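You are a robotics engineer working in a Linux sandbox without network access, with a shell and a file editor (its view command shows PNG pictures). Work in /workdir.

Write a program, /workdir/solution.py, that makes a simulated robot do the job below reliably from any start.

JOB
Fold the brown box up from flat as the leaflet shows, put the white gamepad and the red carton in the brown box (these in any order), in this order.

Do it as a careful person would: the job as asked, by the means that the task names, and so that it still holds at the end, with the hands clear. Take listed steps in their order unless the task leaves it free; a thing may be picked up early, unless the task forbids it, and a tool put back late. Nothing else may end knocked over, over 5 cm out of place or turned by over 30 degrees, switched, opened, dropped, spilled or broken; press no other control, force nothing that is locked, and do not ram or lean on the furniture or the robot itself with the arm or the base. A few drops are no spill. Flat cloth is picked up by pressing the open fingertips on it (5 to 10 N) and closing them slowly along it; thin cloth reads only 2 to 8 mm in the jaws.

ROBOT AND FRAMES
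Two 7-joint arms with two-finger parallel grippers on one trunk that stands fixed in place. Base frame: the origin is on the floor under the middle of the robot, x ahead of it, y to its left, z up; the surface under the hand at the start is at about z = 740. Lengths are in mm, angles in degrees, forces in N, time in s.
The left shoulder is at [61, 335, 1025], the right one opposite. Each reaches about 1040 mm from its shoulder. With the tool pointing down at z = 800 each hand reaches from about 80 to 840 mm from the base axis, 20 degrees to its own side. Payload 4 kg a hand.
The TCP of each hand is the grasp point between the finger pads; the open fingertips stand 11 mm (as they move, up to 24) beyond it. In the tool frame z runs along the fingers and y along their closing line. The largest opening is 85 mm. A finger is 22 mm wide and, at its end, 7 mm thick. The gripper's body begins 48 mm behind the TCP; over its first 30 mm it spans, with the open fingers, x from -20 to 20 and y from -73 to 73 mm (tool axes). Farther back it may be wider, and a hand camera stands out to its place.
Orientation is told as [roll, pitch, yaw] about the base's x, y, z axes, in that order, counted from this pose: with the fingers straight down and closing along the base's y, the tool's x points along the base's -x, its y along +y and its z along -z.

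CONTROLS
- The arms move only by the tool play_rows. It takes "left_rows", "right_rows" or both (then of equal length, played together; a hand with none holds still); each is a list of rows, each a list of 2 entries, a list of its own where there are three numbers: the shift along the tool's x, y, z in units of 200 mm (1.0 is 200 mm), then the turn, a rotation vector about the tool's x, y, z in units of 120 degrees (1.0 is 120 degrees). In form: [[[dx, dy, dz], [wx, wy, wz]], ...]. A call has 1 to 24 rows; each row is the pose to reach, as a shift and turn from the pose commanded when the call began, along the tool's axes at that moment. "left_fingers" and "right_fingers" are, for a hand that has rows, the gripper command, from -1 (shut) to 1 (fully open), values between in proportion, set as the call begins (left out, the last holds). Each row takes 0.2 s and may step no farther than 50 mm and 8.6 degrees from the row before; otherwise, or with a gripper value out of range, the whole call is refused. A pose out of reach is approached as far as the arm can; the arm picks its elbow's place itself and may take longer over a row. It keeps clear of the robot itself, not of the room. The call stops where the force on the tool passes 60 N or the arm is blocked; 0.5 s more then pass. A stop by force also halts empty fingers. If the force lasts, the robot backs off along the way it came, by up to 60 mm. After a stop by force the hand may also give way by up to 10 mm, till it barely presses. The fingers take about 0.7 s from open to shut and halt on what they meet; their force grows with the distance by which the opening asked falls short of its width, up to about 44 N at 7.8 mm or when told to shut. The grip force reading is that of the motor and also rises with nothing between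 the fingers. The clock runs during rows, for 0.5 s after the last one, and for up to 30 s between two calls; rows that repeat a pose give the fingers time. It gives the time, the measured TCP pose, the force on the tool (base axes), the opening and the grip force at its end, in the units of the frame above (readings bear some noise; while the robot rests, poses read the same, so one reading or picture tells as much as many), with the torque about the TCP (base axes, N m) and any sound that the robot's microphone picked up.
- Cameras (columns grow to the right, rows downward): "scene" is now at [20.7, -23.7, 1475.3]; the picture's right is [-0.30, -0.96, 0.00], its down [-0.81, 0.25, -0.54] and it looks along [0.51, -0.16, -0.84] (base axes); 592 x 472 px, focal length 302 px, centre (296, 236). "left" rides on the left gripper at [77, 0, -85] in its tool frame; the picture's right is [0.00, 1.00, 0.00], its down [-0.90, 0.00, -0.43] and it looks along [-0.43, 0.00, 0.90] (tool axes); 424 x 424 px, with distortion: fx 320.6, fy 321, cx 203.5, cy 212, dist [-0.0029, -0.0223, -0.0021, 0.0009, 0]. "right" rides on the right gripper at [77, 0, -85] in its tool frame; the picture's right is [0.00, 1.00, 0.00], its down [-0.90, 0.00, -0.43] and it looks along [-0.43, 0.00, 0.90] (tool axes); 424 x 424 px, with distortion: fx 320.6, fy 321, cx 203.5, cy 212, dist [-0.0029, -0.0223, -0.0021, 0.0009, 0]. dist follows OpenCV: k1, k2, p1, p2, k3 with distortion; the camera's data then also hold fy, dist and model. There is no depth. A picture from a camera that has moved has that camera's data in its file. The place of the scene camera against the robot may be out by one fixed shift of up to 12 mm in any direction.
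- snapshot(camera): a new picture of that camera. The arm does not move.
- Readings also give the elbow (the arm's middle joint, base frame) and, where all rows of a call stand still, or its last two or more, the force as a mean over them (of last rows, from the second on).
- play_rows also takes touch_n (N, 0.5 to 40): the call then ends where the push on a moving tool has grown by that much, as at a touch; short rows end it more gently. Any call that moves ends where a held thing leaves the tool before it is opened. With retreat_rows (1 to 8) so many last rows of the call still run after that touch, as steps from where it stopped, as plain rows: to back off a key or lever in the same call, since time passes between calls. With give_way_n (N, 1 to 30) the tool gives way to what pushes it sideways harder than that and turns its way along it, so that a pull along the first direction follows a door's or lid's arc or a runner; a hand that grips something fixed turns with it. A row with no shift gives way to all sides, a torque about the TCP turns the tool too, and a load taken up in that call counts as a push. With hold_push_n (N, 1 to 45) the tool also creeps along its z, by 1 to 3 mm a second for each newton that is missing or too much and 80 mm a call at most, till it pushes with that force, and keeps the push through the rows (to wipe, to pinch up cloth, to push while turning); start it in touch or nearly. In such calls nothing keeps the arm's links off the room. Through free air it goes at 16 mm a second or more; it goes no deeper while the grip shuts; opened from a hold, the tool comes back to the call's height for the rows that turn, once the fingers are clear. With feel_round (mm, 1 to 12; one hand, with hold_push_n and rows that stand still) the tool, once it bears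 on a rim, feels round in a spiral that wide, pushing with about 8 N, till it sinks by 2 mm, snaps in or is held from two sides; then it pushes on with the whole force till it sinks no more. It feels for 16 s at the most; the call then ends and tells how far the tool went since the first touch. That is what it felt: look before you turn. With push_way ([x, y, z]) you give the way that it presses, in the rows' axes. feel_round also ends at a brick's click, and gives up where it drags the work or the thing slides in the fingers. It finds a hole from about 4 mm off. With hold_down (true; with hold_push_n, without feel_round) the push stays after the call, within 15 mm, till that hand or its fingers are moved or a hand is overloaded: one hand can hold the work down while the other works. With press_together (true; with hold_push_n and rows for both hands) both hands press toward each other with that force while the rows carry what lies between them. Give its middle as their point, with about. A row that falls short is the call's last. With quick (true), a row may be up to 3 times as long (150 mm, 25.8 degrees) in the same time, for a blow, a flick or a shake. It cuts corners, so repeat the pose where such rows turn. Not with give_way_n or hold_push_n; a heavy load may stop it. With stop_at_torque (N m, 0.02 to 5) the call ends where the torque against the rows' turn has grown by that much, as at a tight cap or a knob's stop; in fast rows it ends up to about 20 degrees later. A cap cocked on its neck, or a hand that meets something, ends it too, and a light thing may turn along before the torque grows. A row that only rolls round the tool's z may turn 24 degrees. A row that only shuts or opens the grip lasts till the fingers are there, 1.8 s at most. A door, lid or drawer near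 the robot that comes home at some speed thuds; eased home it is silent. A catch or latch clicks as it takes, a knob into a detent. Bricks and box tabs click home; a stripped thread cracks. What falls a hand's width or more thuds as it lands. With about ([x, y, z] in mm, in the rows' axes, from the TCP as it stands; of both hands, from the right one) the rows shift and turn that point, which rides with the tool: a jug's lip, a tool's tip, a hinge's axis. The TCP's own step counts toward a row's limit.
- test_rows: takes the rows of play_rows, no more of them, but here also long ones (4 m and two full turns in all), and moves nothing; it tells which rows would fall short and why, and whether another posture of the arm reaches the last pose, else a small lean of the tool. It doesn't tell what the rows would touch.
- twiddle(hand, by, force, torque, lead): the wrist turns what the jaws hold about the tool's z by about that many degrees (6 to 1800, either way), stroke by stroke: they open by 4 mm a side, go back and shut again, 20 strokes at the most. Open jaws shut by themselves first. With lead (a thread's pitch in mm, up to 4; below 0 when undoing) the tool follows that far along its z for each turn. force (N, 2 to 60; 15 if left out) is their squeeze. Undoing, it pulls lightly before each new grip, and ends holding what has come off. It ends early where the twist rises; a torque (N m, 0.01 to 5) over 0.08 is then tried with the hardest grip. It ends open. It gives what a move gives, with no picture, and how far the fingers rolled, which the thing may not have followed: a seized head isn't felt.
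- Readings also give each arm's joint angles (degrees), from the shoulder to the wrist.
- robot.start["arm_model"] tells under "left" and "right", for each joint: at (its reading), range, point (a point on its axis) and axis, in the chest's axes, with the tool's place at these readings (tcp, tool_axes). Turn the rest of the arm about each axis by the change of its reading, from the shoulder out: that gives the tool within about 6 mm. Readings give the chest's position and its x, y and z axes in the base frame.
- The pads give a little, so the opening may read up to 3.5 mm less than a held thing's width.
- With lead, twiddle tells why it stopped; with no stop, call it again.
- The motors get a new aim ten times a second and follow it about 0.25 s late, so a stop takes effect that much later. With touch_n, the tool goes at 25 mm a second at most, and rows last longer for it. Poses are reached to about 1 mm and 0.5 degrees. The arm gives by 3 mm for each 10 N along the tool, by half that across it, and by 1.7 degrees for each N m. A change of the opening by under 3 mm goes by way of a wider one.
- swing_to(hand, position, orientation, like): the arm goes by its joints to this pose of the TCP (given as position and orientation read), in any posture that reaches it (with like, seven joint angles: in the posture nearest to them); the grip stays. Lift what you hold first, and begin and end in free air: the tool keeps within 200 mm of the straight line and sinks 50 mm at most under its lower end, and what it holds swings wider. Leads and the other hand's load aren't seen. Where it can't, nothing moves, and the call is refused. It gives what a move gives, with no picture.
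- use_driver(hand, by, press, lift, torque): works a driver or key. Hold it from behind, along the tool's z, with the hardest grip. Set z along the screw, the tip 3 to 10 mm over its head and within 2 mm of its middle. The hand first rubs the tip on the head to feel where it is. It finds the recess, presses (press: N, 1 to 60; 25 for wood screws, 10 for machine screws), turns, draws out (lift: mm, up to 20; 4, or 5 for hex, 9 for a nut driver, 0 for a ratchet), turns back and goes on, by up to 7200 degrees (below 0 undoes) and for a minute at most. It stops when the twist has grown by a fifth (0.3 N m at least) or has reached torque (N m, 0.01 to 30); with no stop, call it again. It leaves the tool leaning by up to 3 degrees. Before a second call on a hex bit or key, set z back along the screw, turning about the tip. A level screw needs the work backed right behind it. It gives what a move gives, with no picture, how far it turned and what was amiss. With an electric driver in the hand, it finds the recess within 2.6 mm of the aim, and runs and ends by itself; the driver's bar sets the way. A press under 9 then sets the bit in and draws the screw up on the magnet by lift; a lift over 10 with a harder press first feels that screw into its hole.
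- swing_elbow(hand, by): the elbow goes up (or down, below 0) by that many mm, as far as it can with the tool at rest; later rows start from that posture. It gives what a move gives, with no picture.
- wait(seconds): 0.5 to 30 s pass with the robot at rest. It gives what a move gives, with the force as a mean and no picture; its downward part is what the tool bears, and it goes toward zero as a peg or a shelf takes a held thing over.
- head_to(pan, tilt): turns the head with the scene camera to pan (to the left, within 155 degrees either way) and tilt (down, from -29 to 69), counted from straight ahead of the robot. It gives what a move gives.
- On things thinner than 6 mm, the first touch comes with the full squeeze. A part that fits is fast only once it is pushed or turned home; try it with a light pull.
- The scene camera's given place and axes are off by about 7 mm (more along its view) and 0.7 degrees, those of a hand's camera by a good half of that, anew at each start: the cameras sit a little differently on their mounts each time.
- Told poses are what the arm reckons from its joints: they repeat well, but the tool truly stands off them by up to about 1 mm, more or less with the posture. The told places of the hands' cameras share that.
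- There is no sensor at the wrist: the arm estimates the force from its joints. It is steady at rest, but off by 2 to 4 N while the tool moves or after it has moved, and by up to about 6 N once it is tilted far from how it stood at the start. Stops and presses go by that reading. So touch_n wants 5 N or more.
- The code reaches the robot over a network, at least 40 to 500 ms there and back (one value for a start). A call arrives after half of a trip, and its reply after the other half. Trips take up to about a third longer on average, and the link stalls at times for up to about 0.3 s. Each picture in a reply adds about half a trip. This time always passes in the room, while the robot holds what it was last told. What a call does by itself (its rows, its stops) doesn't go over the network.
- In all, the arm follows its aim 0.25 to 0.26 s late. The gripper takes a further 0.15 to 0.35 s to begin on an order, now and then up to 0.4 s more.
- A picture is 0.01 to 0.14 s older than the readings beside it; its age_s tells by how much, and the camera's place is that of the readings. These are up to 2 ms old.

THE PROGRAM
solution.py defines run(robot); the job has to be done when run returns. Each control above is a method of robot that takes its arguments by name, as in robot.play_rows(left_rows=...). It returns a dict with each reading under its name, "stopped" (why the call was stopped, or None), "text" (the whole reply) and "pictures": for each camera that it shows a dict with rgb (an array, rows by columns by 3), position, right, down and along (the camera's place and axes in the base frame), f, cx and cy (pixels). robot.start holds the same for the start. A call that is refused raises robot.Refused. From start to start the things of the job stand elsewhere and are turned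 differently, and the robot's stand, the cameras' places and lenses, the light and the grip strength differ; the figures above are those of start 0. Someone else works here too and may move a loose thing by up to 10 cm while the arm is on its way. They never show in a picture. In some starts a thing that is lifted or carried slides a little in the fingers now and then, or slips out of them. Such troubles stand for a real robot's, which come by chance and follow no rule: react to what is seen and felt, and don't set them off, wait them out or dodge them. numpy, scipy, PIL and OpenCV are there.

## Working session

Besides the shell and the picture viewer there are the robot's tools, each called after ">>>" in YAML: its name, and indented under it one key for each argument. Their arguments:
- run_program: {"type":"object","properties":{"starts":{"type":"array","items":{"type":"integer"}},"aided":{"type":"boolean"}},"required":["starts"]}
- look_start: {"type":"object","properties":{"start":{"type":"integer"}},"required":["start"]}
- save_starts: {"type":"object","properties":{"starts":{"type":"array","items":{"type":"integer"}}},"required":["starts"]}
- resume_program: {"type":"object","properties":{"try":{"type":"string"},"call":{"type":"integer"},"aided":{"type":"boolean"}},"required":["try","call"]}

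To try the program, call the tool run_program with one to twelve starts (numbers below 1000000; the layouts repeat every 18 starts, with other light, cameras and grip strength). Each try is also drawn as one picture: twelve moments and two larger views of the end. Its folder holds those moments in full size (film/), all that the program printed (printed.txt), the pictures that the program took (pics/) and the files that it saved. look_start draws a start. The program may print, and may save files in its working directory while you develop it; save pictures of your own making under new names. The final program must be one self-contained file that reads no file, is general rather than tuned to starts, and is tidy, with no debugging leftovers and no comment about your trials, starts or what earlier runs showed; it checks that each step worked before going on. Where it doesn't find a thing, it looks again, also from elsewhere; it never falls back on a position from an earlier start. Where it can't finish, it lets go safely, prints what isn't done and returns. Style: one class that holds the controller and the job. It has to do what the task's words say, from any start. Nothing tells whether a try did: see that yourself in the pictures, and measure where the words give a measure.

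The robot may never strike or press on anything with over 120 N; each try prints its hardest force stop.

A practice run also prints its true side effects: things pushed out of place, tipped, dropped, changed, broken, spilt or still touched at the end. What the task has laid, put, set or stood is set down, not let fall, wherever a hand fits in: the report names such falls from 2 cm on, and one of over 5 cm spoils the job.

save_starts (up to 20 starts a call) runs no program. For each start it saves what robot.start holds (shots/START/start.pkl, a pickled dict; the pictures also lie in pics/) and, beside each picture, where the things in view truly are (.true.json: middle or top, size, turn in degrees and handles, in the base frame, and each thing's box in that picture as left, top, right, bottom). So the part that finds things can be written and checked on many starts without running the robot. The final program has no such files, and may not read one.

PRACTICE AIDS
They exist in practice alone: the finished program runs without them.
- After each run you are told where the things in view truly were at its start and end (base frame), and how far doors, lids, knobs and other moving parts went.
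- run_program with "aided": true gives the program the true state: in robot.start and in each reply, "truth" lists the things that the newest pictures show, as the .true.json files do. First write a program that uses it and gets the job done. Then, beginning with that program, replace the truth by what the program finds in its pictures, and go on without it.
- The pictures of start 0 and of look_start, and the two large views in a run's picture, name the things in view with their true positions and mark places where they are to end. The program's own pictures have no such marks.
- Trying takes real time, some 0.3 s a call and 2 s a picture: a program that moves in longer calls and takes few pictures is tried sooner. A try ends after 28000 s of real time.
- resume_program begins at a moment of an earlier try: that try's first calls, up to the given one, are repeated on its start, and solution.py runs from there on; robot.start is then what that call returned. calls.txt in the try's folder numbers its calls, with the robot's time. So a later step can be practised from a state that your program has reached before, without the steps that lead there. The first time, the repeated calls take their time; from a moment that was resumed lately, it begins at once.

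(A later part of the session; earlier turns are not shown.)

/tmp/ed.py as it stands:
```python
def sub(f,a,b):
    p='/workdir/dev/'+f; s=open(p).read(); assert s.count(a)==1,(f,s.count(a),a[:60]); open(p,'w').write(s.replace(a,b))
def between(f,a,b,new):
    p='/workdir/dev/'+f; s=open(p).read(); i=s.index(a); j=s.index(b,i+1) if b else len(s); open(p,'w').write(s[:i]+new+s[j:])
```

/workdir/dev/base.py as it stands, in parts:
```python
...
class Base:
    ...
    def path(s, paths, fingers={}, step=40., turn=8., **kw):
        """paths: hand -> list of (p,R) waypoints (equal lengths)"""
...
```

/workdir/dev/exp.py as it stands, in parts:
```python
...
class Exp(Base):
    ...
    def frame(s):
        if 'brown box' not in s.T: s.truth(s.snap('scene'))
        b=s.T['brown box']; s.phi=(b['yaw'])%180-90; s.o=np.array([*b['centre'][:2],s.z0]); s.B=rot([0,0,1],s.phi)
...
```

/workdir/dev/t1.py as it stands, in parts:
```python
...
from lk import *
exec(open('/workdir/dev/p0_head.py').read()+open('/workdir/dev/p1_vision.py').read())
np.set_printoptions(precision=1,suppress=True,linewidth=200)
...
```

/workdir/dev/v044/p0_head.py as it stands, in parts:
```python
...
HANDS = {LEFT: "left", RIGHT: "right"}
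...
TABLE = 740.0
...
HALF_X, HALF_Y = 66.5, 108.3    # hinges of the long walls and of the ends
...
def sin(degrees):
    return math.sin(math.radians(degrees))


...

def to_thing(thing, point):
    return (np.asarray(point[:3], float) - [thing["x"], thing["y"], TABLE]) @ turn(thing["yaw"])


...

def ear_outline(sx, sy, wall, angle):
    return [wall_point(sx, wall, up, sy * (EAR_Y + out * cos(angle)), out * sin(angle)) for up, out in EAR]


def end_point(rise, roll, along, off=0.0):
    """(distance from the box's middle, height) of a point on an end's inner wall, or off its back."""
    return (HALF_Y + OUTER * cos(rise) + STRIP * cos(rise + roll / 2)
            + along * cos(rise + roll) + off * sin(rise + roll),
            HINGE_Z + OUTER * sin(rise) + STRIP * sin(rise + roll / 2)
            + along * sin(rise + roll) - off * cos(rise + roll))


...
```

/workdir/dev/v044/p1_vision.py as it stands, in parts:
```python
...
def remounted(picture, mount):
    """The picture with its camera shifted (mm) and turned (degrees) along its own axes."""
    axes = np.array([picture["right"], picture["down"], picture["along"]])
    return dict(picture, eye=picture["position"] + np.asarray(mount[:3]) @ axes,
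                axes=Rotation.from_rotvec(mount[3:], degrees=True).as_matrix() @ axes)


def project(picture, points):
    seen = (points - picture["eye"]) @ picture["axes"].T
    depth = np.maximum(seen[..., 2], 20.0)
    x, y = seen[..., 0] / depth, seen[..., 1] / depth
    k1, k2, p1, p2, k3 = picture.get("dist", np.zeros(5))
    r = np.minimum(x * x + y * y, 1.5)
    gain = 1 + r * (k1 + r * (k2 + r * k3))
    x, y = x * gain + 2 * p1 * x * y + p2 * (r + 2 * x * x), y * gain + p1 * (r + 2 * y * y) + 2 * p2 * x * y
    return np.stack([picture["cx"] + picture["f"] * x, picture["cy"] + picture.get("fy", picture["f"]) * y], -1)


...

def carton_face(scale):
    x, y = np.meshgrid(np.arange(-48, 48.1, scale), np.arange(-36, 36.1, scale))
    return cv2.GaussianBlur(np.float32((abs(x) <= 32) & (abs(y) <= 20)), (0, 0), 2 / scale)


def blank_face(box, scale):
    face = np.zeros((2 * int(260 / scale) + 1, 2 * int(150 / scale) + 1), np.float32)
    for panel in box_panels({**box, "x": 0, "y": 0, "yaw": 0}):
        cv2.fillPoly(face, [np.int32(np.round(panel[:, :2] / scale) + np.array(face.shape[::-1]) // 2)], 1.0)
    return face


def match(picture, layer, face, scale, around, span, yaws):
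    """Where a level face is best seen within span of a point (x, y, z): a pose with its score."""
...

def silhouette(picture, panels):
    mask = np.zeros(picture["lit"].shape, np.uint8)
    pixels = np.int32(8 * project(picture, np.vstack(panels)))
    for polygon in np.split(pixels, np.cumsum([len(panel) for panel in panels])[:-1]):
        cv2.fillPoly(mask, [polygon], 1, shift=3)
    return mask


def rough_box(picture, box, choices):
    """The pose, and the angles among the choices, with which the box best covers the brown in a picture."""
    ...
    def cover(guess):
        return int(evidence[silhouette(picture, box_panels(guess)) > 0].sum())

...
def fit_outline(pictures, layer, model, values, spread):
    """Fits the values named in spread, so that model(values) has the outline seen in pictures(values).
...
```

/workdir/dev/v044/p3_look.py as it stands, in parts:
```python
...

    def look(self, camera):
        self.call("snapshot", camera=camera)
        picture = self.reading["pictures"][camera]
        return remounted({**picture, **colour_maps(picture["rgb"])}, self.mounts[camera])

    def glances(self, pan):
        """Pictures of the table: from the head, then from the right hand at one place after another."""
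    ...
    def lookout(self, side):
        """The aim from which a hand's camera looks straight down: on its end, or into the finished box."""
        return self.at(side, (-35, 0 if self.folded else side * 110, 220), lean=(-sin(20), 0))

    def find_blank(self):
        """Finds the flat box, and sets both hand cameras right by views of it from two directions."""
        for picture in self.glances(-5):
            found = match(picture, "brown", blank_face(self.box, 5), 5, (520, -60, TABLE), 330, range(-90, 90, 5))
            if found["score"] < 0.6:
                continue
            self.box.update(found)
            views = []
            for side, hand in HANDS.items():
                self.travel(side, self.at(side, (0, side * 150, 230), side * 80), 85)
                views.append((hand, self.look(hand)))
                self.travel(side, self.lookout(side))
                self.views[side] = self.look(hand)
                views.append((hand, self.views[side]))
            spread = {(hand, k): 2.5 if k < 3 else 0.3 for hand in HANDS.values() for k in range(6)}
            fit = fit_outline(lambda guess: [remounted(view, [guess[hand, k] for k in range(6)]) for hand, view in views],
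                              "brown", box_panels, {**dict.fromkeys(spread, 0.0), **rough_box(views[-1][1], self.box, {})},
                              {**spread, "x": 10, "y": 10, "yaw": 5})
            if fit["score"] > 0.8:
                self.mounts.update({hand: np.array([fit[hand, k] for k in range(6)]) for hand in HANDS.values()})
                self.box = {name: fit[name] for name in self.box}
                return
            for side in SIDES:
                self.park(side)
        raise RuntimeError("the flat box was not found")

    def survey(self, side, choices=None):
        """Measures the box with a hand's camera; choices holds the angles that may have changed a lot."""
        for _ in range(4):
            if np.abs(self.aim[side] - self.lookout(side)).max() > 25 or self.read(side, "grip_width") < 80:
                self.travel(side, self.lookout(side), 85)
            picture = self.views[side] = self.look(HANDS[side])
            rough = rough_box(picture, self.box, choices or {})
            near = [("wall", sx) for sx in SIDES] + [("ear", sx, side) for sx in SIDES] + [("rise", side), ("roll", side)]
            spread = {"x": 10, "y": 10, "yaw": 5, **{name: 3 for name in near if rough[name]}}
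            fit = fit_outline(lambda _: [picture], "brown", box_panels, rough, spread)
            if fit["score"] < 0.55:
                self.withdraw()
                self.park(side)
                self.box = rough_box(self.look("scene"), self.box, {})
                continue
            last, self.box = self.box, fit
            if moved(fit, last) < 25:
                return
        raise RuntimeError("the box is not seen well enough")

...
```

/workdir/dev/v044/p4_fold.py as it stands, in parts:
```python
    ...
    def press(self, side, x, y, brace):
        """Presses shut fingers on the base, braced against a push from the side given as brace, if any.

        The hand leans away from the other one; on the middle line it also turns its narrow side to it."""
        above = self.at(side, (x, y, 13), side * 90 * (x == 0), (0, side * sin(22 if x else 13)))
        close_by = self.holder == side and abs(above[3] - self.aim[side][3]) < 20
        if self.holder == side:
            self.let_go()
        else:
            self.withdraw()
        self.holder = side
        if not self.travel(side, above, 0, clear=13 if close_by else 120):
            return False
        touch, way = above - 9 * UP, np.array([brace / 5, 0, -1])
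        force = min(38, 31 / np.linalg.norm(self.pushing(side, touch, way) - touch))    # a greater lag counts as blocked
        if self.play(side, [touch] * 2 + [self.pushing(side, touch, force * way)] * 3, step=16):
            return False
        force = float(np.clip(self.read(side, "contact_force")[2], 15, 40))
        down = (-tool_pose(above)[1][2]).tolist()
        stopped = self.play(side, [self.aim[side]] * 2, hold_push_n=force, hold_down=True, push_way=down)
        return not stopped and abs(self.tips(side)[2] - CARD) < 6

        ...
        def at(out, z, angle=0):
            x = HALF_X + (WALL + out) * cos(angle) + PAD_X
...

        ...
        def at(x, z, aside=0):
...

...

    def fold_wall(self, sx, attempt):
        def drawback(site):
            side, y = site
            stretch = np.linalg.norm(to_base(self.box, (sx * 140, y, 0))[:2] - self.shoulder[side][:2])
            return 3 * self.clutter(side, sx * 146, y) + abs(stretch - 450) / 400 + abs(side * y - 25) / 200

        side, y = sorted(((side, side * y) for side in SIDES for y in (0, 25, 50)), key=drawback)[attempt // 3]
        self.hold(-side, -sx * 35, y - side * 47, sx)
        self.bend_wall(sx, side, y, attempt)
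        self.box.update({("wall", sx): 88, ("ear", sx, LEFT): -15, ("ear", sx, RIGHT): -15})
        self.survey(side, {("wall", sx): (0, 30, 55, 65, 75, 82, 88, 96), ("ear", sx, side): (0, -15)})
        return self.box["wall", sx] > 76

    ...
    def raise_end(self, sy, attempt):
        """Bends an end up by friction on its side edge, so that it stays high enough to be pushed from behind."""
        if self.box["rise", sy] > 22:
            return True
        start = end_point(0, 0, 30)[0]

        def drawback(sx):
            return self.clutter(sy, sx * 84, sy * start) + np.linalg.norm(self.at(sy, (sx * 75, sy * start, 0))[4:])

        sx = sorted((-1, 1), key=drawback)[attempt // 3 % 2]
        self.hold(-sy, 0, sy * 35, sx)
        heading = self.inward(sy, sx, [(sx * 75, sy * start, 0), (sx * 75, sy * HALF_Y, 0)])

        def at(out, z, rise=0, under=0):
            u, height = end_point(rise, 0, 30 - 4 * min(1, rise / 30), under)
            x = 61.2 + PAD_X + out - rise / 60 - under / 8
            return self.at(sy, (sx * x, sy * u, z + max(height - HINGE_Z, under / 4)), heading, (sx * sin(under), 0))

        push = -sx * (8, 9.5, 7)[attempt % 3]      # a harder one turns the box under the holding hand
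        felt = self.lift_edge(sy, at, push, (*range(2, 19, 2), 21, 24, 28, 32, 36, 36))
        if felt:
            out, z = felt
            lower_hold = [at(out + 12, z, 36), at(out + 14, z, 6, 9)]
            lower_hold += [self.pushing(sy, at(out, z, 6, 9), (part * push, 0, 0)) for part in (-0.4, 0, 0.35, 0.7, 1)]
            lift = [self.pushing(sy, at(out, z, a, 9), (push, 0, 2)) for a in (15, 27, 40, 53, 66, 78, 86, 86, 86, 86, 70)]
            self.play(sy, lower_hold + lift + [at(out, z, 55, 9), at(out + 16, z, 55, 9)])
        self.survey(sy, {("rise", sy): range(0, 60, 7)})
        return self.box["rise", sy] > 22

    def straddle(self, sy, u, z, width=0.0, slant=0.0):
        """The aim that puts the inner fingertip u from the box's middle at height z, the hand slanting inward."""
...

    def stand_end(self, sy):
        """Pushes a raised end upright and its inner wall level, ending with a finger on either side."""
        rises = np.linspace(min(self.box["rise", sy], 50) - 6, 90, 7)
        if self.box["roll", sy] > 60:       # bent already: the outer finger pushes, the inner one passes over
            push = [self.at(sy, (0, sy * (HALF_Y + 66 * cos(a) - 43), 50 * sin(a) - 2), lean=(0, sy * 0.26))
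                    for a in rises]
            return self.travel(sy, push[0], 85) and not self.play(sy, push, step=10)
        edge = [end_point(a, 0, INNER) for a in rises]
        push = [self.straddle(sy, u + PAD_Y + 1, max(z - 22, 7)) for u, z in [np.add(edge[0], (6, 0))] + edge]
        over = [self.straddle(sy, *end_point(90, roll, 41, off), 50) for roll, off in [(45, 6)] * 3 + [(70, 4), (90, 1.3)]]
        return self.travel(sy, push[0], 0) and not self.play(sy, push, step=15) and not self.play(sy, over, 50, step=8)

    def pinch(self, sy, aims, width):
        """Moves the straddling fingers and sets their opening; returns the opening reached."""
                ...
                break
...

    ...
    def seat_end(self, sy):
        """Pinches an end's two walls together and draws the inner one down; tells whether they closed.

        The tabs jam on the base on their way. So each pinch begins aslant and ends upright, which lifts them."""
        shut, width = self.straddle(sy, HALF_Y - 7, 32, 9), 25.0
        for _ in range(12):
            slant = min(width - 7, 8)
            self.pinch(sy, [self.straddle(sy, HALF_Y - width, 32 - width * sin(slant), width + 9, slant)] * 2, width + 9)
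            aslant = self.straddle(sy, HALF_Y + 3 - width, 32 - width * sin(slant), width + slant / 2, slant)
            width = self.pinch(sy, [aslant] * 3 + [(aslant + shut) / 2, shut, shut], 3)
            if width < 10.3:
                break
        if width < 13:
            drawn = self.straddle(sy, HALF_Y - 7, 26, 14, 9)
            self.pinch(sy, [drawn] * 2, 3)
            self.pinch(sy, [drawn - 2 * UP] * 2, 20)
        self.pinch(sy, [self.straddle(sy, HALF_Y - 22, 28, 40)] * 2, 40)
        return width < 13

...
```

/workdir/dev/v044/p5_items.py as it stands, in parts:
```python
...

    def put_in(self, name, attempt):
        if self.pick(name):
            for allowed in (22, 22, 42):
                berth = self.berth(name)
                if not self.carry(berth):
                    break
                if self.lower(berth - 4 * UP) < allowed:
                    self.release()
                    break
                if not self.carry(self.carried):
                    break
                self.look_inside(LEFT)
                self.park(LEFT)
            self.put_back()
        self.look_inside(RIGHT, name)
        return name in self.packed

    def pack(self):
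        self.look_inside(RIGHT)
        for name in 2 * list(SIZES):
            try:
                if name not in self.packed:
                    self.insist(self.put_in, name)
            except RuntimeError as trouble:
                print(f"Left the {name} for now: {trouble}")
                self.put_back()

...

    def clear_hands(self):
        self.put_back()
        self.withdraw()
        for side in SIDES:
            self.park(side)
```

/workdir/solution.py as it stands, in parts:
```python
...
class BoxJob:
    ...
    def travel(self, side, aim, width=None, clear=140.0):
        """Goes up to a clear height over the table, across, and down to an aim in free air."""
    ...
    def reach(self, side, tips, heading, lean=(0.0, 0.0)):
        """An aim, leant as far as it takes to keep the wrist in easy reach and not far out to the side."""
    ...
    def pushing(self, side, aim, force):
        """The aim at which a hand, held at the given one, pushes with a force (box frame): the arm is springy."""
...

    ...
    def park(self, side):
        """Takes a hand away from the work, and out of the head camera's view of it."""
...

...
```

```bash
cd /workdir; python3 - <<'E'
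import sys; sys.path.insert(0,'dev')
from ed import *
between('p3_look.py','    def find_blank(self):','    def survey(','''    def calibrate(self):
        """Fits the flat box and both hand cameras' mounts to views from two directions; tells whether they agree."""
        views = []
        for side, hand in HANDS.items():
            self.travel(side, self.at(side, (0, side * 150, 230), side * 80), 85)
            views.append((hand, self.look(hand)))
            self.travel(side, self.lookout(side))
            self.views[side] = self.look(hand)
            views.append((hand, self.views[side]))

        def pictures(guess):
            return [remounted(view, [guess[hand, k] for k in range(6)]) for hand, view in views]

        spread = {(hand, k): 2.5 if k < 3 else 0.3 for hand in HANDS.values() for k in range(6)}
        rough = {**dict.fromkeys(spread, 0.0), **rough_box(views[-1][1], self.box, {})}
        fit = fit_outline(pictures, "brown", box_panels, rough, {**spread, "x": 10, "y": 10, "yaw": 5})
        if fit["score"] <= 0.8:
            return False
        self.mounts.update({hand: np.array([fit[hand, k] for k in range(6)]) for hand in HANDS.values()})
        self.box = {name: fit[name] for name in self.box}
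        return True

    def find_blank(self):
        """Looks for the flat box from one place after another, and measures it from close by."""
        for picture in self.glances(-5):
            found = match(picture, "brown", blank_face(self.box, 5), 5, (520, -60, TABLE), 330, range(-90, 90, 5))
            if found["score"] >= 0.6:
                self.box.update(found)
                if self.calibrate():
                    return
                for side in SIDES:
                    self.park(side)
        raise RuntimeError("the flat box was not found")

''')
sub('p3_look.py','''            near = [("wall", sx) for sx in SIDES] + [("ear", sx, side) for sx in SIDES] + [("rise", side), ("roll", side)]
''','')
sub('p3_look.py','''may have changed a lot."""
''','''may have changed a lot."""
        near = [("wall", sx) for sx in SIDES] + [("ear", sx, side) for sx in SIDES] + [("rise", side), ("roll", side)]
''')
sub('p3_look.py','''    def look(self, camera):
''','''    def look(self, camera):
        """A new picture, with its colour maps."""
''')
sub('p4_fold.py','''        force = min(38, 31 / np.linalg.norm(self.pushing(side, touch, way) - touch))    # a greater lag counts as blocked
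''','''        force = min(38, 31 / np.linalg.norm(self.pushing(side, touch, way) - touch))    # more lag counts as blocked
''')
sub('p4_fold.py','''            lift = [self.pushing(sy, at(out, z, a, 9), (push, 0, 2)) for a in (15, 27, 40, 53, 66, 78, 86, 86, 86, 86, 70)]
''','''            lift = [self.pushing(sy, at(out, z, rise, 9), (push, 0, 2))
                    for rise in (15, 27, 40, 53, 66, 78, 86, 86, 86, 86, 70)]
''')
sub('p4_fold.py','''        over = [self.straddle(sy, *end_point(90, roll, 41, off), 50) for roll, off in [(45, 6)] * 3 + [(70, 4), (90, 1.3)]]
''','''        over = [self.straddle(sy, *end_point(90, roll, 41, off), 50)
                for roll, off in [(45, 6)] * 3 + [(70, 4), (90, 1.3)]]
''')
sub('p4_fold.py','''            self.pinch(sy, [self.straddle(sy, HALF_Y - width, 32 - width * sin(slant), width + 9, slant)] * 2, width + 9)
            aslant = self.straddle(sy, HALF_Y + 3 - width, 32 - width * sin(slant), width + slant / 2, slant)
''','''            z = 32 - width * sin(slant)
            self.pinch(sy, [self.straddle(sy, HALF_Y - width, z, width + 9, slant)] * 2, width + 9)
            aslant = self.straddle(sy, HALF_Y + 3 - width, z, width + slant / 2, slant)
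''')
sub('p4_fold.py','''    def fold_wall(self, sx, attempt):
''','''    def fold_wall(self, sx, attempt):
        """Folds a long wall up, with the hand and at the place where the table is clear and in easy reach."""
''')
sub('p5_items.py','''    def put_in(self, name, attempt):
''','''    def put_in(self, name, attempt):
        """Puts a thing into the box; if it meets something on its way down, the box is measured anew."""
''')
sub('p5_items.py','''    def pack(self):
''','''    def pack(self):
        """Puts both things in, coming back to one that gave trouble."""
''')
sub('p5_items.py','''    def clear_hands(self):
''','''    def clear_hands(self):
        """Lets go safely of whatever is held, and takes both hands away."""
''')
sub('p0_head.py','''def to_thing(thing, point):
''','''def to_thing(thing, point):
    """A point of the base frame in a thing's frame."""
''')
sub('p0_head.py','''def ear_outline(sx, sy, wall, angle):
''','''def ear_outline(sx, sy, wall, angle):
    """The corners of an ear in the box frame."""
''')
sub('p1_vision.py','''def project(picture, points):
''','''def project(picture, points):
    """The pixels at which points of the base frame are seen."""
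''')
sub('p1_vision.py','''def carton_face(scale):
''','''def carton_face(scale):
    """The red of the carton from above."""
''')
sub('p1_vision.py','''def blank_face(box, scale):
''','''def blank_face(box, scale):
    """The brown of the box from above."""
''')
sub('p1_vision.py','''def silhouette(picture, panels):
''','''def silhouette(picture, panels):
    """The mask of the pixels that these panels cover."""
''')
E
awk 'length>120{print FILENAME": "FNR": "length}' dev/p?_*.py; python3 dev/mock.py 9 12 2>&1 | tail -3; cat dev/p?_*.py dev/run_final.py > solution.py; python3 -m py_compile solution.py && wc -l solution.py; grep -n -i "truth\|pickle\|open(\|debug\|trial\|layout" solution.py
```

```text
9 True {'white gamepad': [1.0, 24.0], 'red carton': [1.0, -68.0]} 540 202 -355 Done: the box is folded up and both things lie in it.
12 True {'white gamepad': [-0.0, 24.0], 'red carton': [-0.0, -69.0]} 554 207 -351 Done: the box is folded up and both things lie in it.
1039 solution.py
```

```bash
cd /workdir; mkdir -p dev/v045; cp dev/p?_*.py solution.py dev/v045/; python3 -c "print([s%18 for s in range(1008,1020)])"
```

```text
[0, 1, 2, 3, 4, 5, 6, 7, 8, 9, 10, 11]
```

>>> run_program:
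  starts: [1008,1009,1010,1011,1012,1013,1014,1015,1016,1017,1018,1019]

```text
start 1008: the program ran to its end; ended at 574 s after 236 calls; force stops 0; side effects: none; picture: runs/045_start1008/film.png
truly, at the start (base frame, mm): brown box middle [477.0, -23.0, 741.0], turned 73.0 degrees; white gamepad middle [464.0, -344.0, 752.0], turned 137.0 degrees; brown box inside top [473.0, -22.0, 743.0], turned 73.0 degrees; red carton middle [598.0, -240.0, 755.0], turned -177.0 degrees; brown box right back ear middle [423.0, 134.0, 741.0], turned to 0.0 degrees (shut 90.0, open 0.0); brown box right outer wall middle [517.0, 111.0, 741.0], turned to 0.0 degrees (shut 90.0, open 0.0); brown box right wall top middle [527.0, 145.0, 741.0], turned to 0.0 degrees (shut 90.0, open 0.0); brown box right inner wall middle [537.0, 178.0, 741.0], turned to 0.0 degrees (shut 90.0, open 0.0); brown box back wall middle [383.0, 5.0, 741.0], turned to 0.0 degrees (shut 90.0, open 0.0); brown box left inner wall middle [417.0, -223.0, 741.0], turned to 0.0 degrees (shut 90.0, open 0.0); brown box right front ear middle [608.0, 79.0, 741.0], turned to 0.0 degrees (shut 90.0, open 0.0); brown box left wall top middle [427.0, -190.0, 741.0], turned to 0.0 degrees (shut 90.0, open 0.0); red tube cap middle [405.0, 291.0, 750.0], turned 90.0 degrees; brown box front wall middle [571.0, -51.0, 741.0], turned to 0.0 degrees (shut 90.0, open 0.0); brown box left outer wall middle [437.0, -157.0, 741.0], turned to 0.0 degrees (shut 90.0, open 0.0); brown box left front ear middle [531.0, -180.0, 741.0], turned to 0.0 degrees (shut 90.0, open 0.0)
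truly, at the end (base frame, mm): brown box middle [478.0, -23.0, 741.0], turned 73.0 degrees; white gamepad middle [482.0, -1.0, 755.0], turned 74.0 degrees; brown box inside top [474.0, -21.0, 743.0], turned 73.0 degrees; red carton middle [455.0, -90.0, 758.0], turned 164.0 degrees; swab tube middle [405.0, 354.0, 780.0], turned -90.0 degrees; red tube cap middle [405.0, 291.0, 750.0], turned 90.0 degrees; brown box left wall top middle [448.0, -123.0, 804.0], turned to 92.7 degrees (shut 90.0, open 0.0); blue spray cap middle [405.0, 417.0, 753.0], turned 90.0 degrees; dusting brush middle [405.0, 480.0, 777.0], turned -90.0 degrees; brown box left front ear middle [484.0, -134.0, 773.0], turned to 89.6 degrees (shut 90.0, open 0.0); brown box left outer wall middle [447.0, -127.0, 773.0], turned to 89.6 degrees (shut 90.0, open 0.0); black tray middle [570.0, 425.0, 754.0], turned -90.0 degrees; brown box left inner wall middle [449.0, -120.0, 773.0], turned to 86.6 degrees (shut 90.0, open 0.0); brown box right wall top middle [508.0, 78.0, 804.0], turned to 92.6 degrees (shut 90.0, open 0.0); pocket spray middle [405.0, 543.0, 783.0], turned -90.0 degrees; brown box right outer wall middle [509.0, 81.0, 773.0], turned to 89.6 degrees (shut 90.0, open 0.0)
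truly, parts that move: brown box right back ear turns from 90 (shut) to 0 (open) degrees: 0 at the start, -44.3 to 161.2 on the way, 89.6 at the end; brown box right outer wall turns from 90 (shut) to 0 (open) degrees: 0 at the start, 0 to 90.5 on the way, 89.6 at the end; brown box right wall top turns from 90 (shut) to 0 (open) degrees: 0 at the start, 0 to 99.7 on the way, 92.6 at the end; brown box right inner wall turns from 90 (shut) to 0 (open) degrees: 0 at the start, 0 to 113.8 on the way, 86.7 at the end; brown box back wall turns from 90 (shut) to 0 (open) degrees: 0 at the start, 0 to 150.9 on the way, 90 at the end; brown box left inner wall turns from 90 (shut) to 0 (open) degrees: 0 at the start, -0.1 to 113 on the way, 86.6 at the end; brown box right front ear turns from 90 (shut) to 0 (open) degrees: 0 at the start, -27.9 to 160 on the way, 89.6 at the end; brown box left wall top turns from 90 (shut) to 0 (open) degrees: 0 at the start, 0 to 99.1 on the way, 92.7 at the end
Done: the box is folded up and both things lie in it.

start 1009: the program ran to its end; ended at 612 s after 241 calls; force stops 0; side effects: none; picture: runs/045_start1009/film.png
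truly, at the start (base frame, mm): brown box middle [516.0, -26.0, 741.0], turned 129.0 degrees; white gamepad middle [463.0, -399.0, 752.0], turned 66.0 degrees; brown box inside top [513.0, -29.0, 743.0], turned 129.0 degrees; red carton middle [578.0, -340.0, 755.0], turned -172.0 degrees; brown box right outer wall middle [428.0, 83.0, 741.0], turned to 0.0 degrees (shut 90.0, open 0.0); brown box right wall top middle [406.0, 110.0, 741.0], turned to 0.0 degrees (shut 90.0, open 0.0); brown box right front ear middle [507.0, 139.0, 741.0], turned to 0.0 degrees (shut 90.0, open 0.0); brown box right inner wall middle [385.0, 137.0, 741.0], turned to 0.0 degrees (shut 90.0, open 0.0); brown box right back ear middle [356.0, 18.0, 741.0], turned to 0.0 degrees (shut 90.0, open 0.0); brown box front wall middle [592.0, 35.0, 741.0], turned to 0.0 degrees (shut 90.0, open 0.0); brown box left back ear middle [525.0, -192.0, 741.0], turned to 0.0 degrees (shut 90.0, open 0.0); brown box back wall middle [439.0, -88.0, 741.0], turned to 0.0 degrees (shut 90.0, open 0.0); red tube cap middle [455.0, 291.0, 750.0], turned 90.0 degrees; brown box left inner wall middle [647.0, -189.0, 741.0], turned to 0.0 degrees (shut 90.0, open 0.0); swab tube middle [455.0, 354.0, 780.0], turned -90.0 degrees; brown box left wall top middle [625.0, -163.0, 741.0], turned to 0.0 degrees (shut 90.0, open 0.0)
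truly, at the end (base frame, mm): brown box middle [519.0, -26.0, 741.0], turned 130.0 degrees; white gamepad middle [505.0, -10.0, 755.0], turned 130.0 degrees; brown box inside top [516.0, -28.0, 743.0], turned 130.0 degrees; red carton middle [563.0, -82.0, 758.0], turned -141.0 degrees; swab tube middle [455.0, 354.0, 780.0], turned -90.0 degrees; red tube cap middle [455.0, 291.0, 750.0], turned 90.0 degrees; blue spray cap middle [455.0, 417.0, 753.0], turned 90.0 degrees; dusting brush middle [455.0, 480.0, 777.0], turned -90.0 degrees; brown box left back ear middle [558.0, -130.0, 772.0], turned to 89.6 degrees (shut 90.0, open 0.0); brown box left wall top middle [586.0, -107.0, 804.0], turned to 91.3 degrees (shut 90.0, open 0.0); brown box right wall top middle [452.0, 55.0, 804.0], turned to 93.4 degrees (shut 90.0, open 0.0); black tray middle [620.0, 425.0, 754.0], turned -90.0 degrees; pocket spray middle [455.0, 543.0, 783.0], turned -90.0 degrees; brown box back wall middle [468.0, -69.0, 773.0], turned to 89.1 degrees (shut 90.0, open 0.0); brown box left outer wall middle [588.0, -109.0, 773.0], turned to 89.6 degrees (shut 90.0, open 0.0); brown box left inner wall middle [584.0, -104.0, 773.0], turned to 88.0 degrees (shut 90.0, open 0.0)
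truly, parts that move: brown box right outer wall turns from 90 (shut) to 0 (open) degrees: 0 at the start, 0 to 90.4 on the way, 89.6 at the end; brown box right wall top turns from 90 (shut) to 0 (open) degrees: 0 at the start, 0 to 99.2 on the way, 93.4 at the end; brown box right front ear turns from 90 (shut) to 0 (open) degrees: 0 at the start, -27.9 to 159.1 on the way, 89.6 at the end; brown box right inner wall turns from 90 (shut) to 0 (open) degrees: 0 at the start, 0 to 111.5 on the way, 86 at the end; brown box right back ear turns from 90 (shut) to 0 (open) degrees: 0 at the start, -37.9 to 162.8 on the way, 89.6 at the end; brown box front wall turns from 90 (shut) to 0 (open) degrees: 0 at the start, 0 to 147 on the way, 87.5 at the end; brown box left back ear turns from 90 (shut) to 0 (open) degrees: 0 at the start, -37.9 to 162 on the way, 89.6 at the end; brown box back wall turns from 90 (shut) to 0 (open) degrees: 0 at the start, 0 to 149.3 on the way, 89.1 at the end
Done: the box is folded up and both things lie in it.

start 1010: the program ran to its end; ended at 618 s after 242 calls; force stops 0; side effects: none; picture: runs/045_start1010/film.png
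truly, at the start (base frame, mm): brown box middle [434.0, -15.0, 741.0], turned -87.0 degrees; white gamepad middle [491.0, -409.0, 752.0], turned -12.0 degrees; brown box inside top [438.0, -15.0, 743.0], turned -87.0 degrees; red carton middle [642.0, -335.0, 755.0], turned -66.0 degrees; brown box right inner wall middle [445.0, -224.0, 741.0], turned to 0.0 degrees (shut 90.0, open 0.0); brown box right wall top middle [443.0, -189.0, 741.0], turned to 0.0 degrees (shut 90.0, open 0.0); brown box left outer wall middle [427.0, 125.0, 741.0], turned to 0.0 degrees (shut 90.0, open 0.0); brown box left back ear middle [524.0, 125.0, 741.0], turned to 0.0 degrees (shut 90.0, open 0.0); brown box left wall top middle [425.0, 160.0, 741.0], turned to 0.0 degrees (shut 90.0, open 0.0); brown box back wall middle [532.0, -10.0, 741.0], turned to 0.0 degrees (shut 90.0, open 0.0); brown box right front ear middle [344.0, -154.0, 741.0], turned to 0.0 degrees (shut 90.0, open 0.0); brown box right outer wall middle [441.0, -155.0, 741.0], turned to 0.0 degrees (shut 90.0, open 0.0); brown box left inner wall middle [424.0, 194.0, 741.0], turned to 0.0 degrees (shut 90.0, open 0.0); brown box left front ear middle [331.0, 115.0, 741.0], turned to 0.0 degrees (shut 90.0, open 0.0); brown box front wall middle [336.0, -20.0, 741.0], turned to 0.0 degrees (shut 90.0, open 0.0); brown box right back ear middle [537.0, -145.0, 741.0], turned to 0.0 degrees (shut 90.0, open 0.0)
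truly, at the end (base frame, mm): brown box middle [433.0, -16.0, 741.0], turned -88.0 degrees; white gamepad middle [430.0, 3.0, 755.0], turned -88.0 degrees; brown box inside top [437.0, -15.0, 743.0], turned -88.0 degrees; red carton middle [433.0, -88.0, 758.0], turned 2.0 degrees; swab tube middle [405.0, 354.0, 780.0], turned -90.0 degrees; red tube cap middle [405.0, 291.0, 750.0], turned 90.0 degrees; brown box right wall top middle [437.0, -121.0, 804.0], turned to 93.2 degrees (shut 90.0, open 0.0); blue spray cap middle [405.0, 417.0, 753.0], turned 90.0 degrees; dusting brush middle [405.0, 480.0, 777.0], turned -90.0 degrees; brown box left wall top middle [428.0, 90.0, 804.0], turned to 93.7 degrees (shut 90.0, open 0.0); black tray middle [570.0, 425.0, 754.0], turned -90.0 degrees; brown box right outer wall middle [437.0, -124.0, 773.0], turned to 89.6 degrees (shut 90.0, open 0.0); brown box right inner wall middle [437.0, -117.0, 773.0], turned to 86.1 degrees (shut 90.0, open 0.0); brown box left outer wall middle [428.0, 93.0, 773.0], turned to 89.6 degrees (shut 90.0, open 0.0); brown box left inner wall middle [429.0, 86.0, 773.0], turned to 85.6 degrees (shut 90.0, open 0.0); pocket spray middle [405.0, 543.0, 783.0], turned -90.0 degrees
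truly, parts that move: brown box right inner wall turns from 90 (shut) to 0 (open) degrees: 0 at the start, 0 to 108.6 on the way, 86.1 at the end; brown box right wall top turns from 90 (shut) to 0 (open) degrees: 0 at the start, 0 to 98.7 on the way, 93.2 at the end; brown box left outer wall turns from 90 (shut) to 0 (open) degrees: 0 at the start, 0 to 90.4 on the way, 89.6 at the end; brown box left back ear turns from 90 (shut) to 0 (open) degrees: 0 at the start, -27.9 to 157.9 on the way, 89.6 at the end; brown box left wall top turns from 90 (shut) to 0 (open) degrees: 0 at the start, 0 to 99.1 on the way, 93.7 at the end; brown box back wall turns from 90 (shut) to 0 (open) degrees: 0 at the start, 0 to 146.9 on the way, 87.5 at the end; brown box right front ear turns from 90 (shut) to 0 (open) degrees: 0 at the start, -40.2 to 161.2 on the way, 89.6 at the end; brown box right outer wall turns from 90 (shut) to 0 (open) degrees: 0 at the start, 0 to 90.4 on the way, 89.6 at the end
Done: the box is folded up and both things lie in it.

start 1011: the program ran to its end; ended at 707 s after 241 calls; force stops 0; side effects: none; picture: runs/045_start1011/film.png
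truly, at the start (base frame, mm): brown box middle [515.0, 51.0, 741.0], turned 62.0 degrees; white gamepad middle [471.0, -350.0, 752.0], turned 3.0 degrees; brown box inside top [511.0, 53.0, 743.0], turned 62.0 degrees; red carton middle [589.0, -245.0, 755.0], turned -131.0 degrees; brown box right back ear middle [493.0, 216.0, 741.0], turned to 0.0 degrees (shut 90.0, open 0.0); brown box right outer wall middle [581.0, 174.0, 741.0], turned to 0.0 degrees (shut 90.0, open 0.0); brown box right wall top middle [598.0, 205.0, 741.0], turned to 0.0 degrees (shut 90.0, open 0.0); brown box back wall middle [428.0, 98.0, 741.0], turned to 0.0 degrees (shut 90.0, open 0.0); brown box right inner wall middle [614.0, 235.0, 741.0], turned to 0.0 degrees (shut 90.0, open 0.0); brown box right front ear middle [664.0, 124.0, 741.0], turned to 0.0 degrees (shut 90.0, open 0.0); red tube cap middle [405.0, 291.0, 750.0], turned 90.0 degrees; brown box front wall middle [601.0, 4.0, 741.0], turned to 0.0 degrees (shut 90.0, open 0.0); swab tube middle [405.0, 354.0, 780.0], turned -90.0 degrees; black tray middle [570.0, 425.0, 754.0], turned -90.0 degrees; brown box left back ear middle [365.0, -22.0, 741.0], turned to 0.0 degrees (shut 90.0, open 0.0); brown box left outer wall middle [448.0, -72.0, 741.0], turned to 0.0 degrees (shut 90.0, open 0.0)
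truly, at the end (base frame, mm): brown box middle [517.0, 50.0, 741.0], turned 61.0 degrees; white gamepad middle [526.0, 69.0, 755.0], turned 61.0 degrees; brown box inside top [513.0, 52.0, 743.0], turned 61.0 degrees; red carton middle [480.0, -13.0, 758.0], turned 152.0 degrees; swab tube middle [405.0, 354.0, 780.0], turned -90.0 degrees; red tube cap middle [405.0, 291.0, 750.0], turned 90.0 degrees; blue spray cap middle [405.0, 417.0, 753.0], turned 90.0 degrees; brown box right wall top middle [567.0, 142.0, 804.0], turned to 92.7 degrees (shut 90.0, open 0.0); dusting brush middle [405.0, 480.0, 777.0], turned -90.0 degrees; black tray middle [570.0, 425.0, 754.0], turned -90.0 degrees; brown box right outer wall middle [569.0, 145.0, 773.0], turned to 89.6 degrees (shut 90.0, open 0.0); brown box right inner wall middle [565.0, 139.0, 773.0], turned to 86.6 degrees (shut 90.0, open 0.0); brown box back wall middle [458.0, 82.0, 773.0], turned to 89.1 degrees (shut 90.0, open 0.0); pocket spray middle [405.0, 543.0, 783.0], turned -90.0 degrees; brown box left wall top middle [466.0, -43.0, 804.0], turned to 93.6 degrees (shut 90.0, open 0.0); brown box left outer wall middle [464.0, -46.0, 773.0], turned to 89.6 degrees (shut 90.0, open 0.0)
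truly, parts that move: brown box right back ear turns from 90 (shut) to 0 (open) degrees: 0 at the start, -38.1 to 161.3 on the way, 89.6 at the end; brown box right outer wall turns from 90 (shut) to 0 (open) degrees: 0 at the start, 0 to 90.4 on the way, 89.6 at the end; brown box right wall top turns from 90 (shut) to 0 (open) degrees: 0 at the start, 0 to 98.9 on the way, 92.7 at the end; brown box back wall turns from 90 (shut) to 0 (open) degrees: 0 at the start, 0 to 149.4 on the way, 89.1 at the end; brown box right inner wall turns from 90 (shut) to 0 (open) degrees: 0 at the start, 0 to 110.1 on the way, 86.6 at the end; brown box right front ear turns from 90 (shut) to 0 (open) degrees: 0 at the start, -27.9 to 158.1 on the way, 89.6 at the end; brown box front wall turns from 90 (shut) to 0 (open) degrees: 0 at the start, 0 to 146.9 on the way, 87.2 at the end; brown box left back ear turns from 90 (shut) to 0 (open) degrees: 0 at the start, -38.1 to 162.1 on the way, 89.6 at the end
Done: the box is folded up and both things lie in it.

start 1012: the program ran to its end; ended at 636 s after 236 calls; force stops 0; side effects: none; picture: runs/045_start1012/film.png
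truly, at the start (base frame, mm): brown box middle [626.0, 16.0, 741.0], turned 81.0 degrees; white gamepad middle [725.0, -367.0, 752.0], turned 55.0 degrees; brown box inside top [622.0, 17.0, 743.0], turned 81.0 degrees; red carton middle [562.0, -405.0, 755.0], turned -145.0 degrees; brown box back wall middle [529.0, 31.0, 741.0], turned to 0.0 degrees (shut 90.0, open 0.0); brown box right back ear middle [551.0, 164.0, 741.0], turned to 0.0 degrees (shut 90.0, open 0.0); brown box left inner wall middle [594.0, -190.0, 741.0], turned to 0.0 degrees (shut 90.0, open 0.0); brown box left back ear middle [509.0, -102.0, 741.0], turned to 0.0 degrees (shut 90.0, open 0.0); brown box left wall top middle [599.0, -156.0, 741.0], turned to 0.0 degrees (shut 90.0, open 0.0); brown box right outer wall middle [647.0, 155.0, 741.0], turned to 0.0 degrees (shut 90.0, open 0.0); brown box right wall top middle [652.0, 189.0, 741.0], turned to 0.0 degrees (shut 90.0, open 0.0); brown box left outer wall middle [604.0, -122.0, 741.0], turned to 0.0 degrees (shut 90.0, open 0.0); brown box right inner wall middle [658.0, 223.0, 741.0], turned to 0.0 degrees (shut 90.0, open 0.0); red tube cap middle [605.0, 291.0, 750.0], turned 90.0 degrees; brown box front wall middle [723.0, 1.0, 741.0], turned to 0.0 degrees (shut 90.0, open 0.0); swab tube middle [605.0, 354.0, 780.0], turned -90.0 degrees
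truly, at the end (base frame, mm): brown box middle [627.0, 16.0, 741.0], turned 81.0 degrees; white gamepad middle [632.0, 35.0, 755.0], turned 81.0 degrees; brown box inside top [623.0, 16.0, 743.0], turned 81.0 degrees; red carton middle [616.0, -56.0, 758.0], turned 171.0 degrees; swab tube middle [605.0, 354.0, 780.0], turned -90.0 degrees; red tube cap middle [605.0, 291.0, 750.0], turned 90.0 degrees; blue spray cap middle [605.0, 417.0, 753.0], turned 90.0 degrees; dusting brush middle [605.0, 480.0, 777.0], turned -90.0 degrees; brown box right wall top middle [643.0, 120.0, 804.0], turned to 93.6 degrees (shut 90.0, open 0.0); brown box left wall top middle [611.0, -88.0, 805.0], turned to 89.2 degrees (shut 90.0, open 0.0); brown box right outer wall middle [644.0, 123.0, 773.0], turned to 89.6 degrees (shut 90.0, open 0.0); brown box left outer wall middle [611.0, -92.0, 773.0], turned to 89.5 degrees (shut 90.0, open 0.0); brown box right inner wall middle [643.0, 116.0, 773.0], turned to 85.8 degrees (shut 90.0, open 0.0); pocket spray middle [605.0, 543.0, 783.0], turned -90.0 degrees; brown box back wall middle [561.0, 26.0, 773.0], turned to 88.4 degrees (shut 90.0, open 0.0); black tray middle [770.0, 425.0, 754.0], turned -90.0 degrees
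truly, parts that move: brown box back wall turns from 90 (shut) to 0 (open) degrees: 0 at the start, 0 to 148.2 on the way, 88.4 at the end; brown box right back ear turns from 90 (shut) to 0 (open) degrees: 0 at the start, -33.1 to 161.4 on the way, 89.6 at the end; brown box left inner wall turns from 90 (shut) to 0 (open) degrees: 0 at the start, 0 to 108.8 on the way, 90.1 at the end; brown box left back ear turns from 90 (shut) to 0 (open) degrees: 0 at the start, -33.1 to 160.4 on the way, 89.6 at the end; brown box left wall top turns from 90 (shut) to 0 (open) degrees: 0 at the start, 0 to 98.9 on the way, 89.2 at the end; brown box right outer wall turns from 90 (shut) to 0 (open) degrees: 0 at the start, 0 to 90.5 on the way, 89.6 at the end; brown box right wall top turns from 90 (shut) to 0 (open) degrees: 0 at the start, 0 to 99.5 on the way, 93.6 at the end; brown box left outer wall turns from 90 (shut) to 0 (open) degrees: 0 at the start, 0 to 90.5 on the way, 89.5 at the end
Done: the box is folded up and both things lie in it.

start 1013: the program ran to its end; ended at 659 s after 244 calls; force stops 0; side effects: none; picture: runs/045_start1013/film.png
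truly, at the start (base frame, mm): brown box middle [398.0, -155.0, 741.0], turned 75.0 degrees; white gamepad middle [537.0, -367.0, 752.0], turned -12.0 degrees; brown box inside top [394.0, -154.0, 743.0], turned 75.0 degrees; red carton middle [562.0, -179.0, 755.0], turned -9.0 degrees; brown box right back ear middle [339.0, 0.0, 741.0], turned to 0.0 degrees (shut 90.0, open 0.0); brown box right outer wall middle [434.0, -20.0, 741.0], turned to 0.0 degrees (shut 90.0, open 0.0); brown box right wall top middle [442.0, 14.0, 741.0], turned to 0.0 degrees (shut 90.0, open 0.0); brown box right inner wall middle [451.0, 47.0, 741.0], turned to 0.0 degrees (shut 90.0, open 0.0); brown box back wall middle [303.0, -130.0, 741.0], turned to 0.0 degrees (shut 90.0, open 0.0); brown box left inner wall middle [345.0, -358.0, 741.0], turned to 0.0 degrees (shut 90.0, open 0.0); brown box right front ear middle [526.0, -49.0, 741.0], turned to 0.0 degrees (shut 90.0, open 0.0); brown box left wall top middle [354.0, -324.0, 741.0], turned to 0.0 degrees (shut 90.0, open 0.0); brown box left outer wall middle [363.0, -291.0, 741.0], turned to 0.0 degrees (shut 90.0, open 0.0); brown box left back ear middle [270.0, -261.0, 741.0], turned to 0.0 degrees (shut 90.0, open 0.0); brown box front wall middle [493.0, -180.0, 741.0], turned to 0.0 degrees (shut 90.0, open 0.0); brown box left front ear middle [458.0, -310.0, 741.0], turned to 0.0 degrees (shut 90.0, open 0.0)
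truly, at the end (base frame, mm): brown box middle [402.0, -158.0, 741.0], turned 76.0 degrees; white gamepad middle [405.0, -136.0, 755.0], turned 76.0 degrees; brown box inside top [398.0, -157.0, 743.0], turned 76.0 degrees; red carton middle [383.0, -227.0, 758.0], turned -14.0 degrees; brown box left wall top middle [377.0, -260.0, 804.0], turned to 93.0 degrees (shut 90.0, open 0.0); brown box left outer wall middle [376.0, -263.0, 773.0], turned to 89.6 degrees (shut 90.0, open 0.0); brown box left inner wall middle [378.0, -256.0, 773.0], turned to 86.3 degrees (shut 90.0, open 0.0); swab tube middle [305.0, 354.0, 780.0], turned -90.0 degrees; brown box front wall middle [467.0, -174.0, 773.0], turned to 89.0 degrees (shut 90.0, open 0.0); black tray middle [470.0, 425.0, 754.0], turned -90.0 degrees; red tube cap middle [305.0, 291.0, 750.0], turned 90.0 degrees; brown box back wall middle [337.0, -142.0, 773.0], turned to 89.8 degrees (shut 90.0, open 0.0); blue spray cap middle [305.0, 417.0, 753.0], turned 90.0 degrees; dusting brush middle [305.0, 480.0, 777.0], turned -90.0 degrees; brown box right wall top middle [427.0, -56.0, 804.0], turned to 91.5 degrees (shut 90.0, open 0.0); care kit leaflet middle [719.0, 415.0, 873.0], turned -90.0 degrees
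truly, parts that move: brown box right back ear turns from 90 (shut) to 0 (open) degrees: 0 at the start, -43 to 161.8 on the way, 89.6 at the end; brown box right outer wall turns from 90 (shut) to 0 (open) degrees: 0 at the start, 0 to 90.4 on the way, 89.6 at the end; brown box right wall top turns from 90 (shut) to 0 (open) degrees: 0 at the start, 0 to 99.1 on the way, 91.5 at the end; brown box right inner wall turns from 90 (shut) to 0 (open) degrees: 0 at the start, 0 to 111.9 on the way, 87.9 at the end; brown box back wall turns from 90 (shut) to 0 (open) degrees: 0 at the start, 0 to 150.6 on the way, 89.8 at the end; brown box left inner wall turns from 90 (shut) to 0 (open) degrees: 0 at the start, -0.1 to 112.7 on the way, 86.3 at the end; brown box right front ear turns from 90 (shut) to 0 (open) degrees: 0 at the start, -37.8 to 157.7 on the way, 89.6 at the end; brown box left wall top turns from 90 (shut) to 0 (open) degrees: 0 at the start, -0.1 to 98.6 on the way, 93 at the end
Done: the box is folded up and both things lie in it.

start 1014: the program ran to its end; ended at 611 s after 236 calls; force stops 0; side effects: none; picture: runs/045_start1014/film.png
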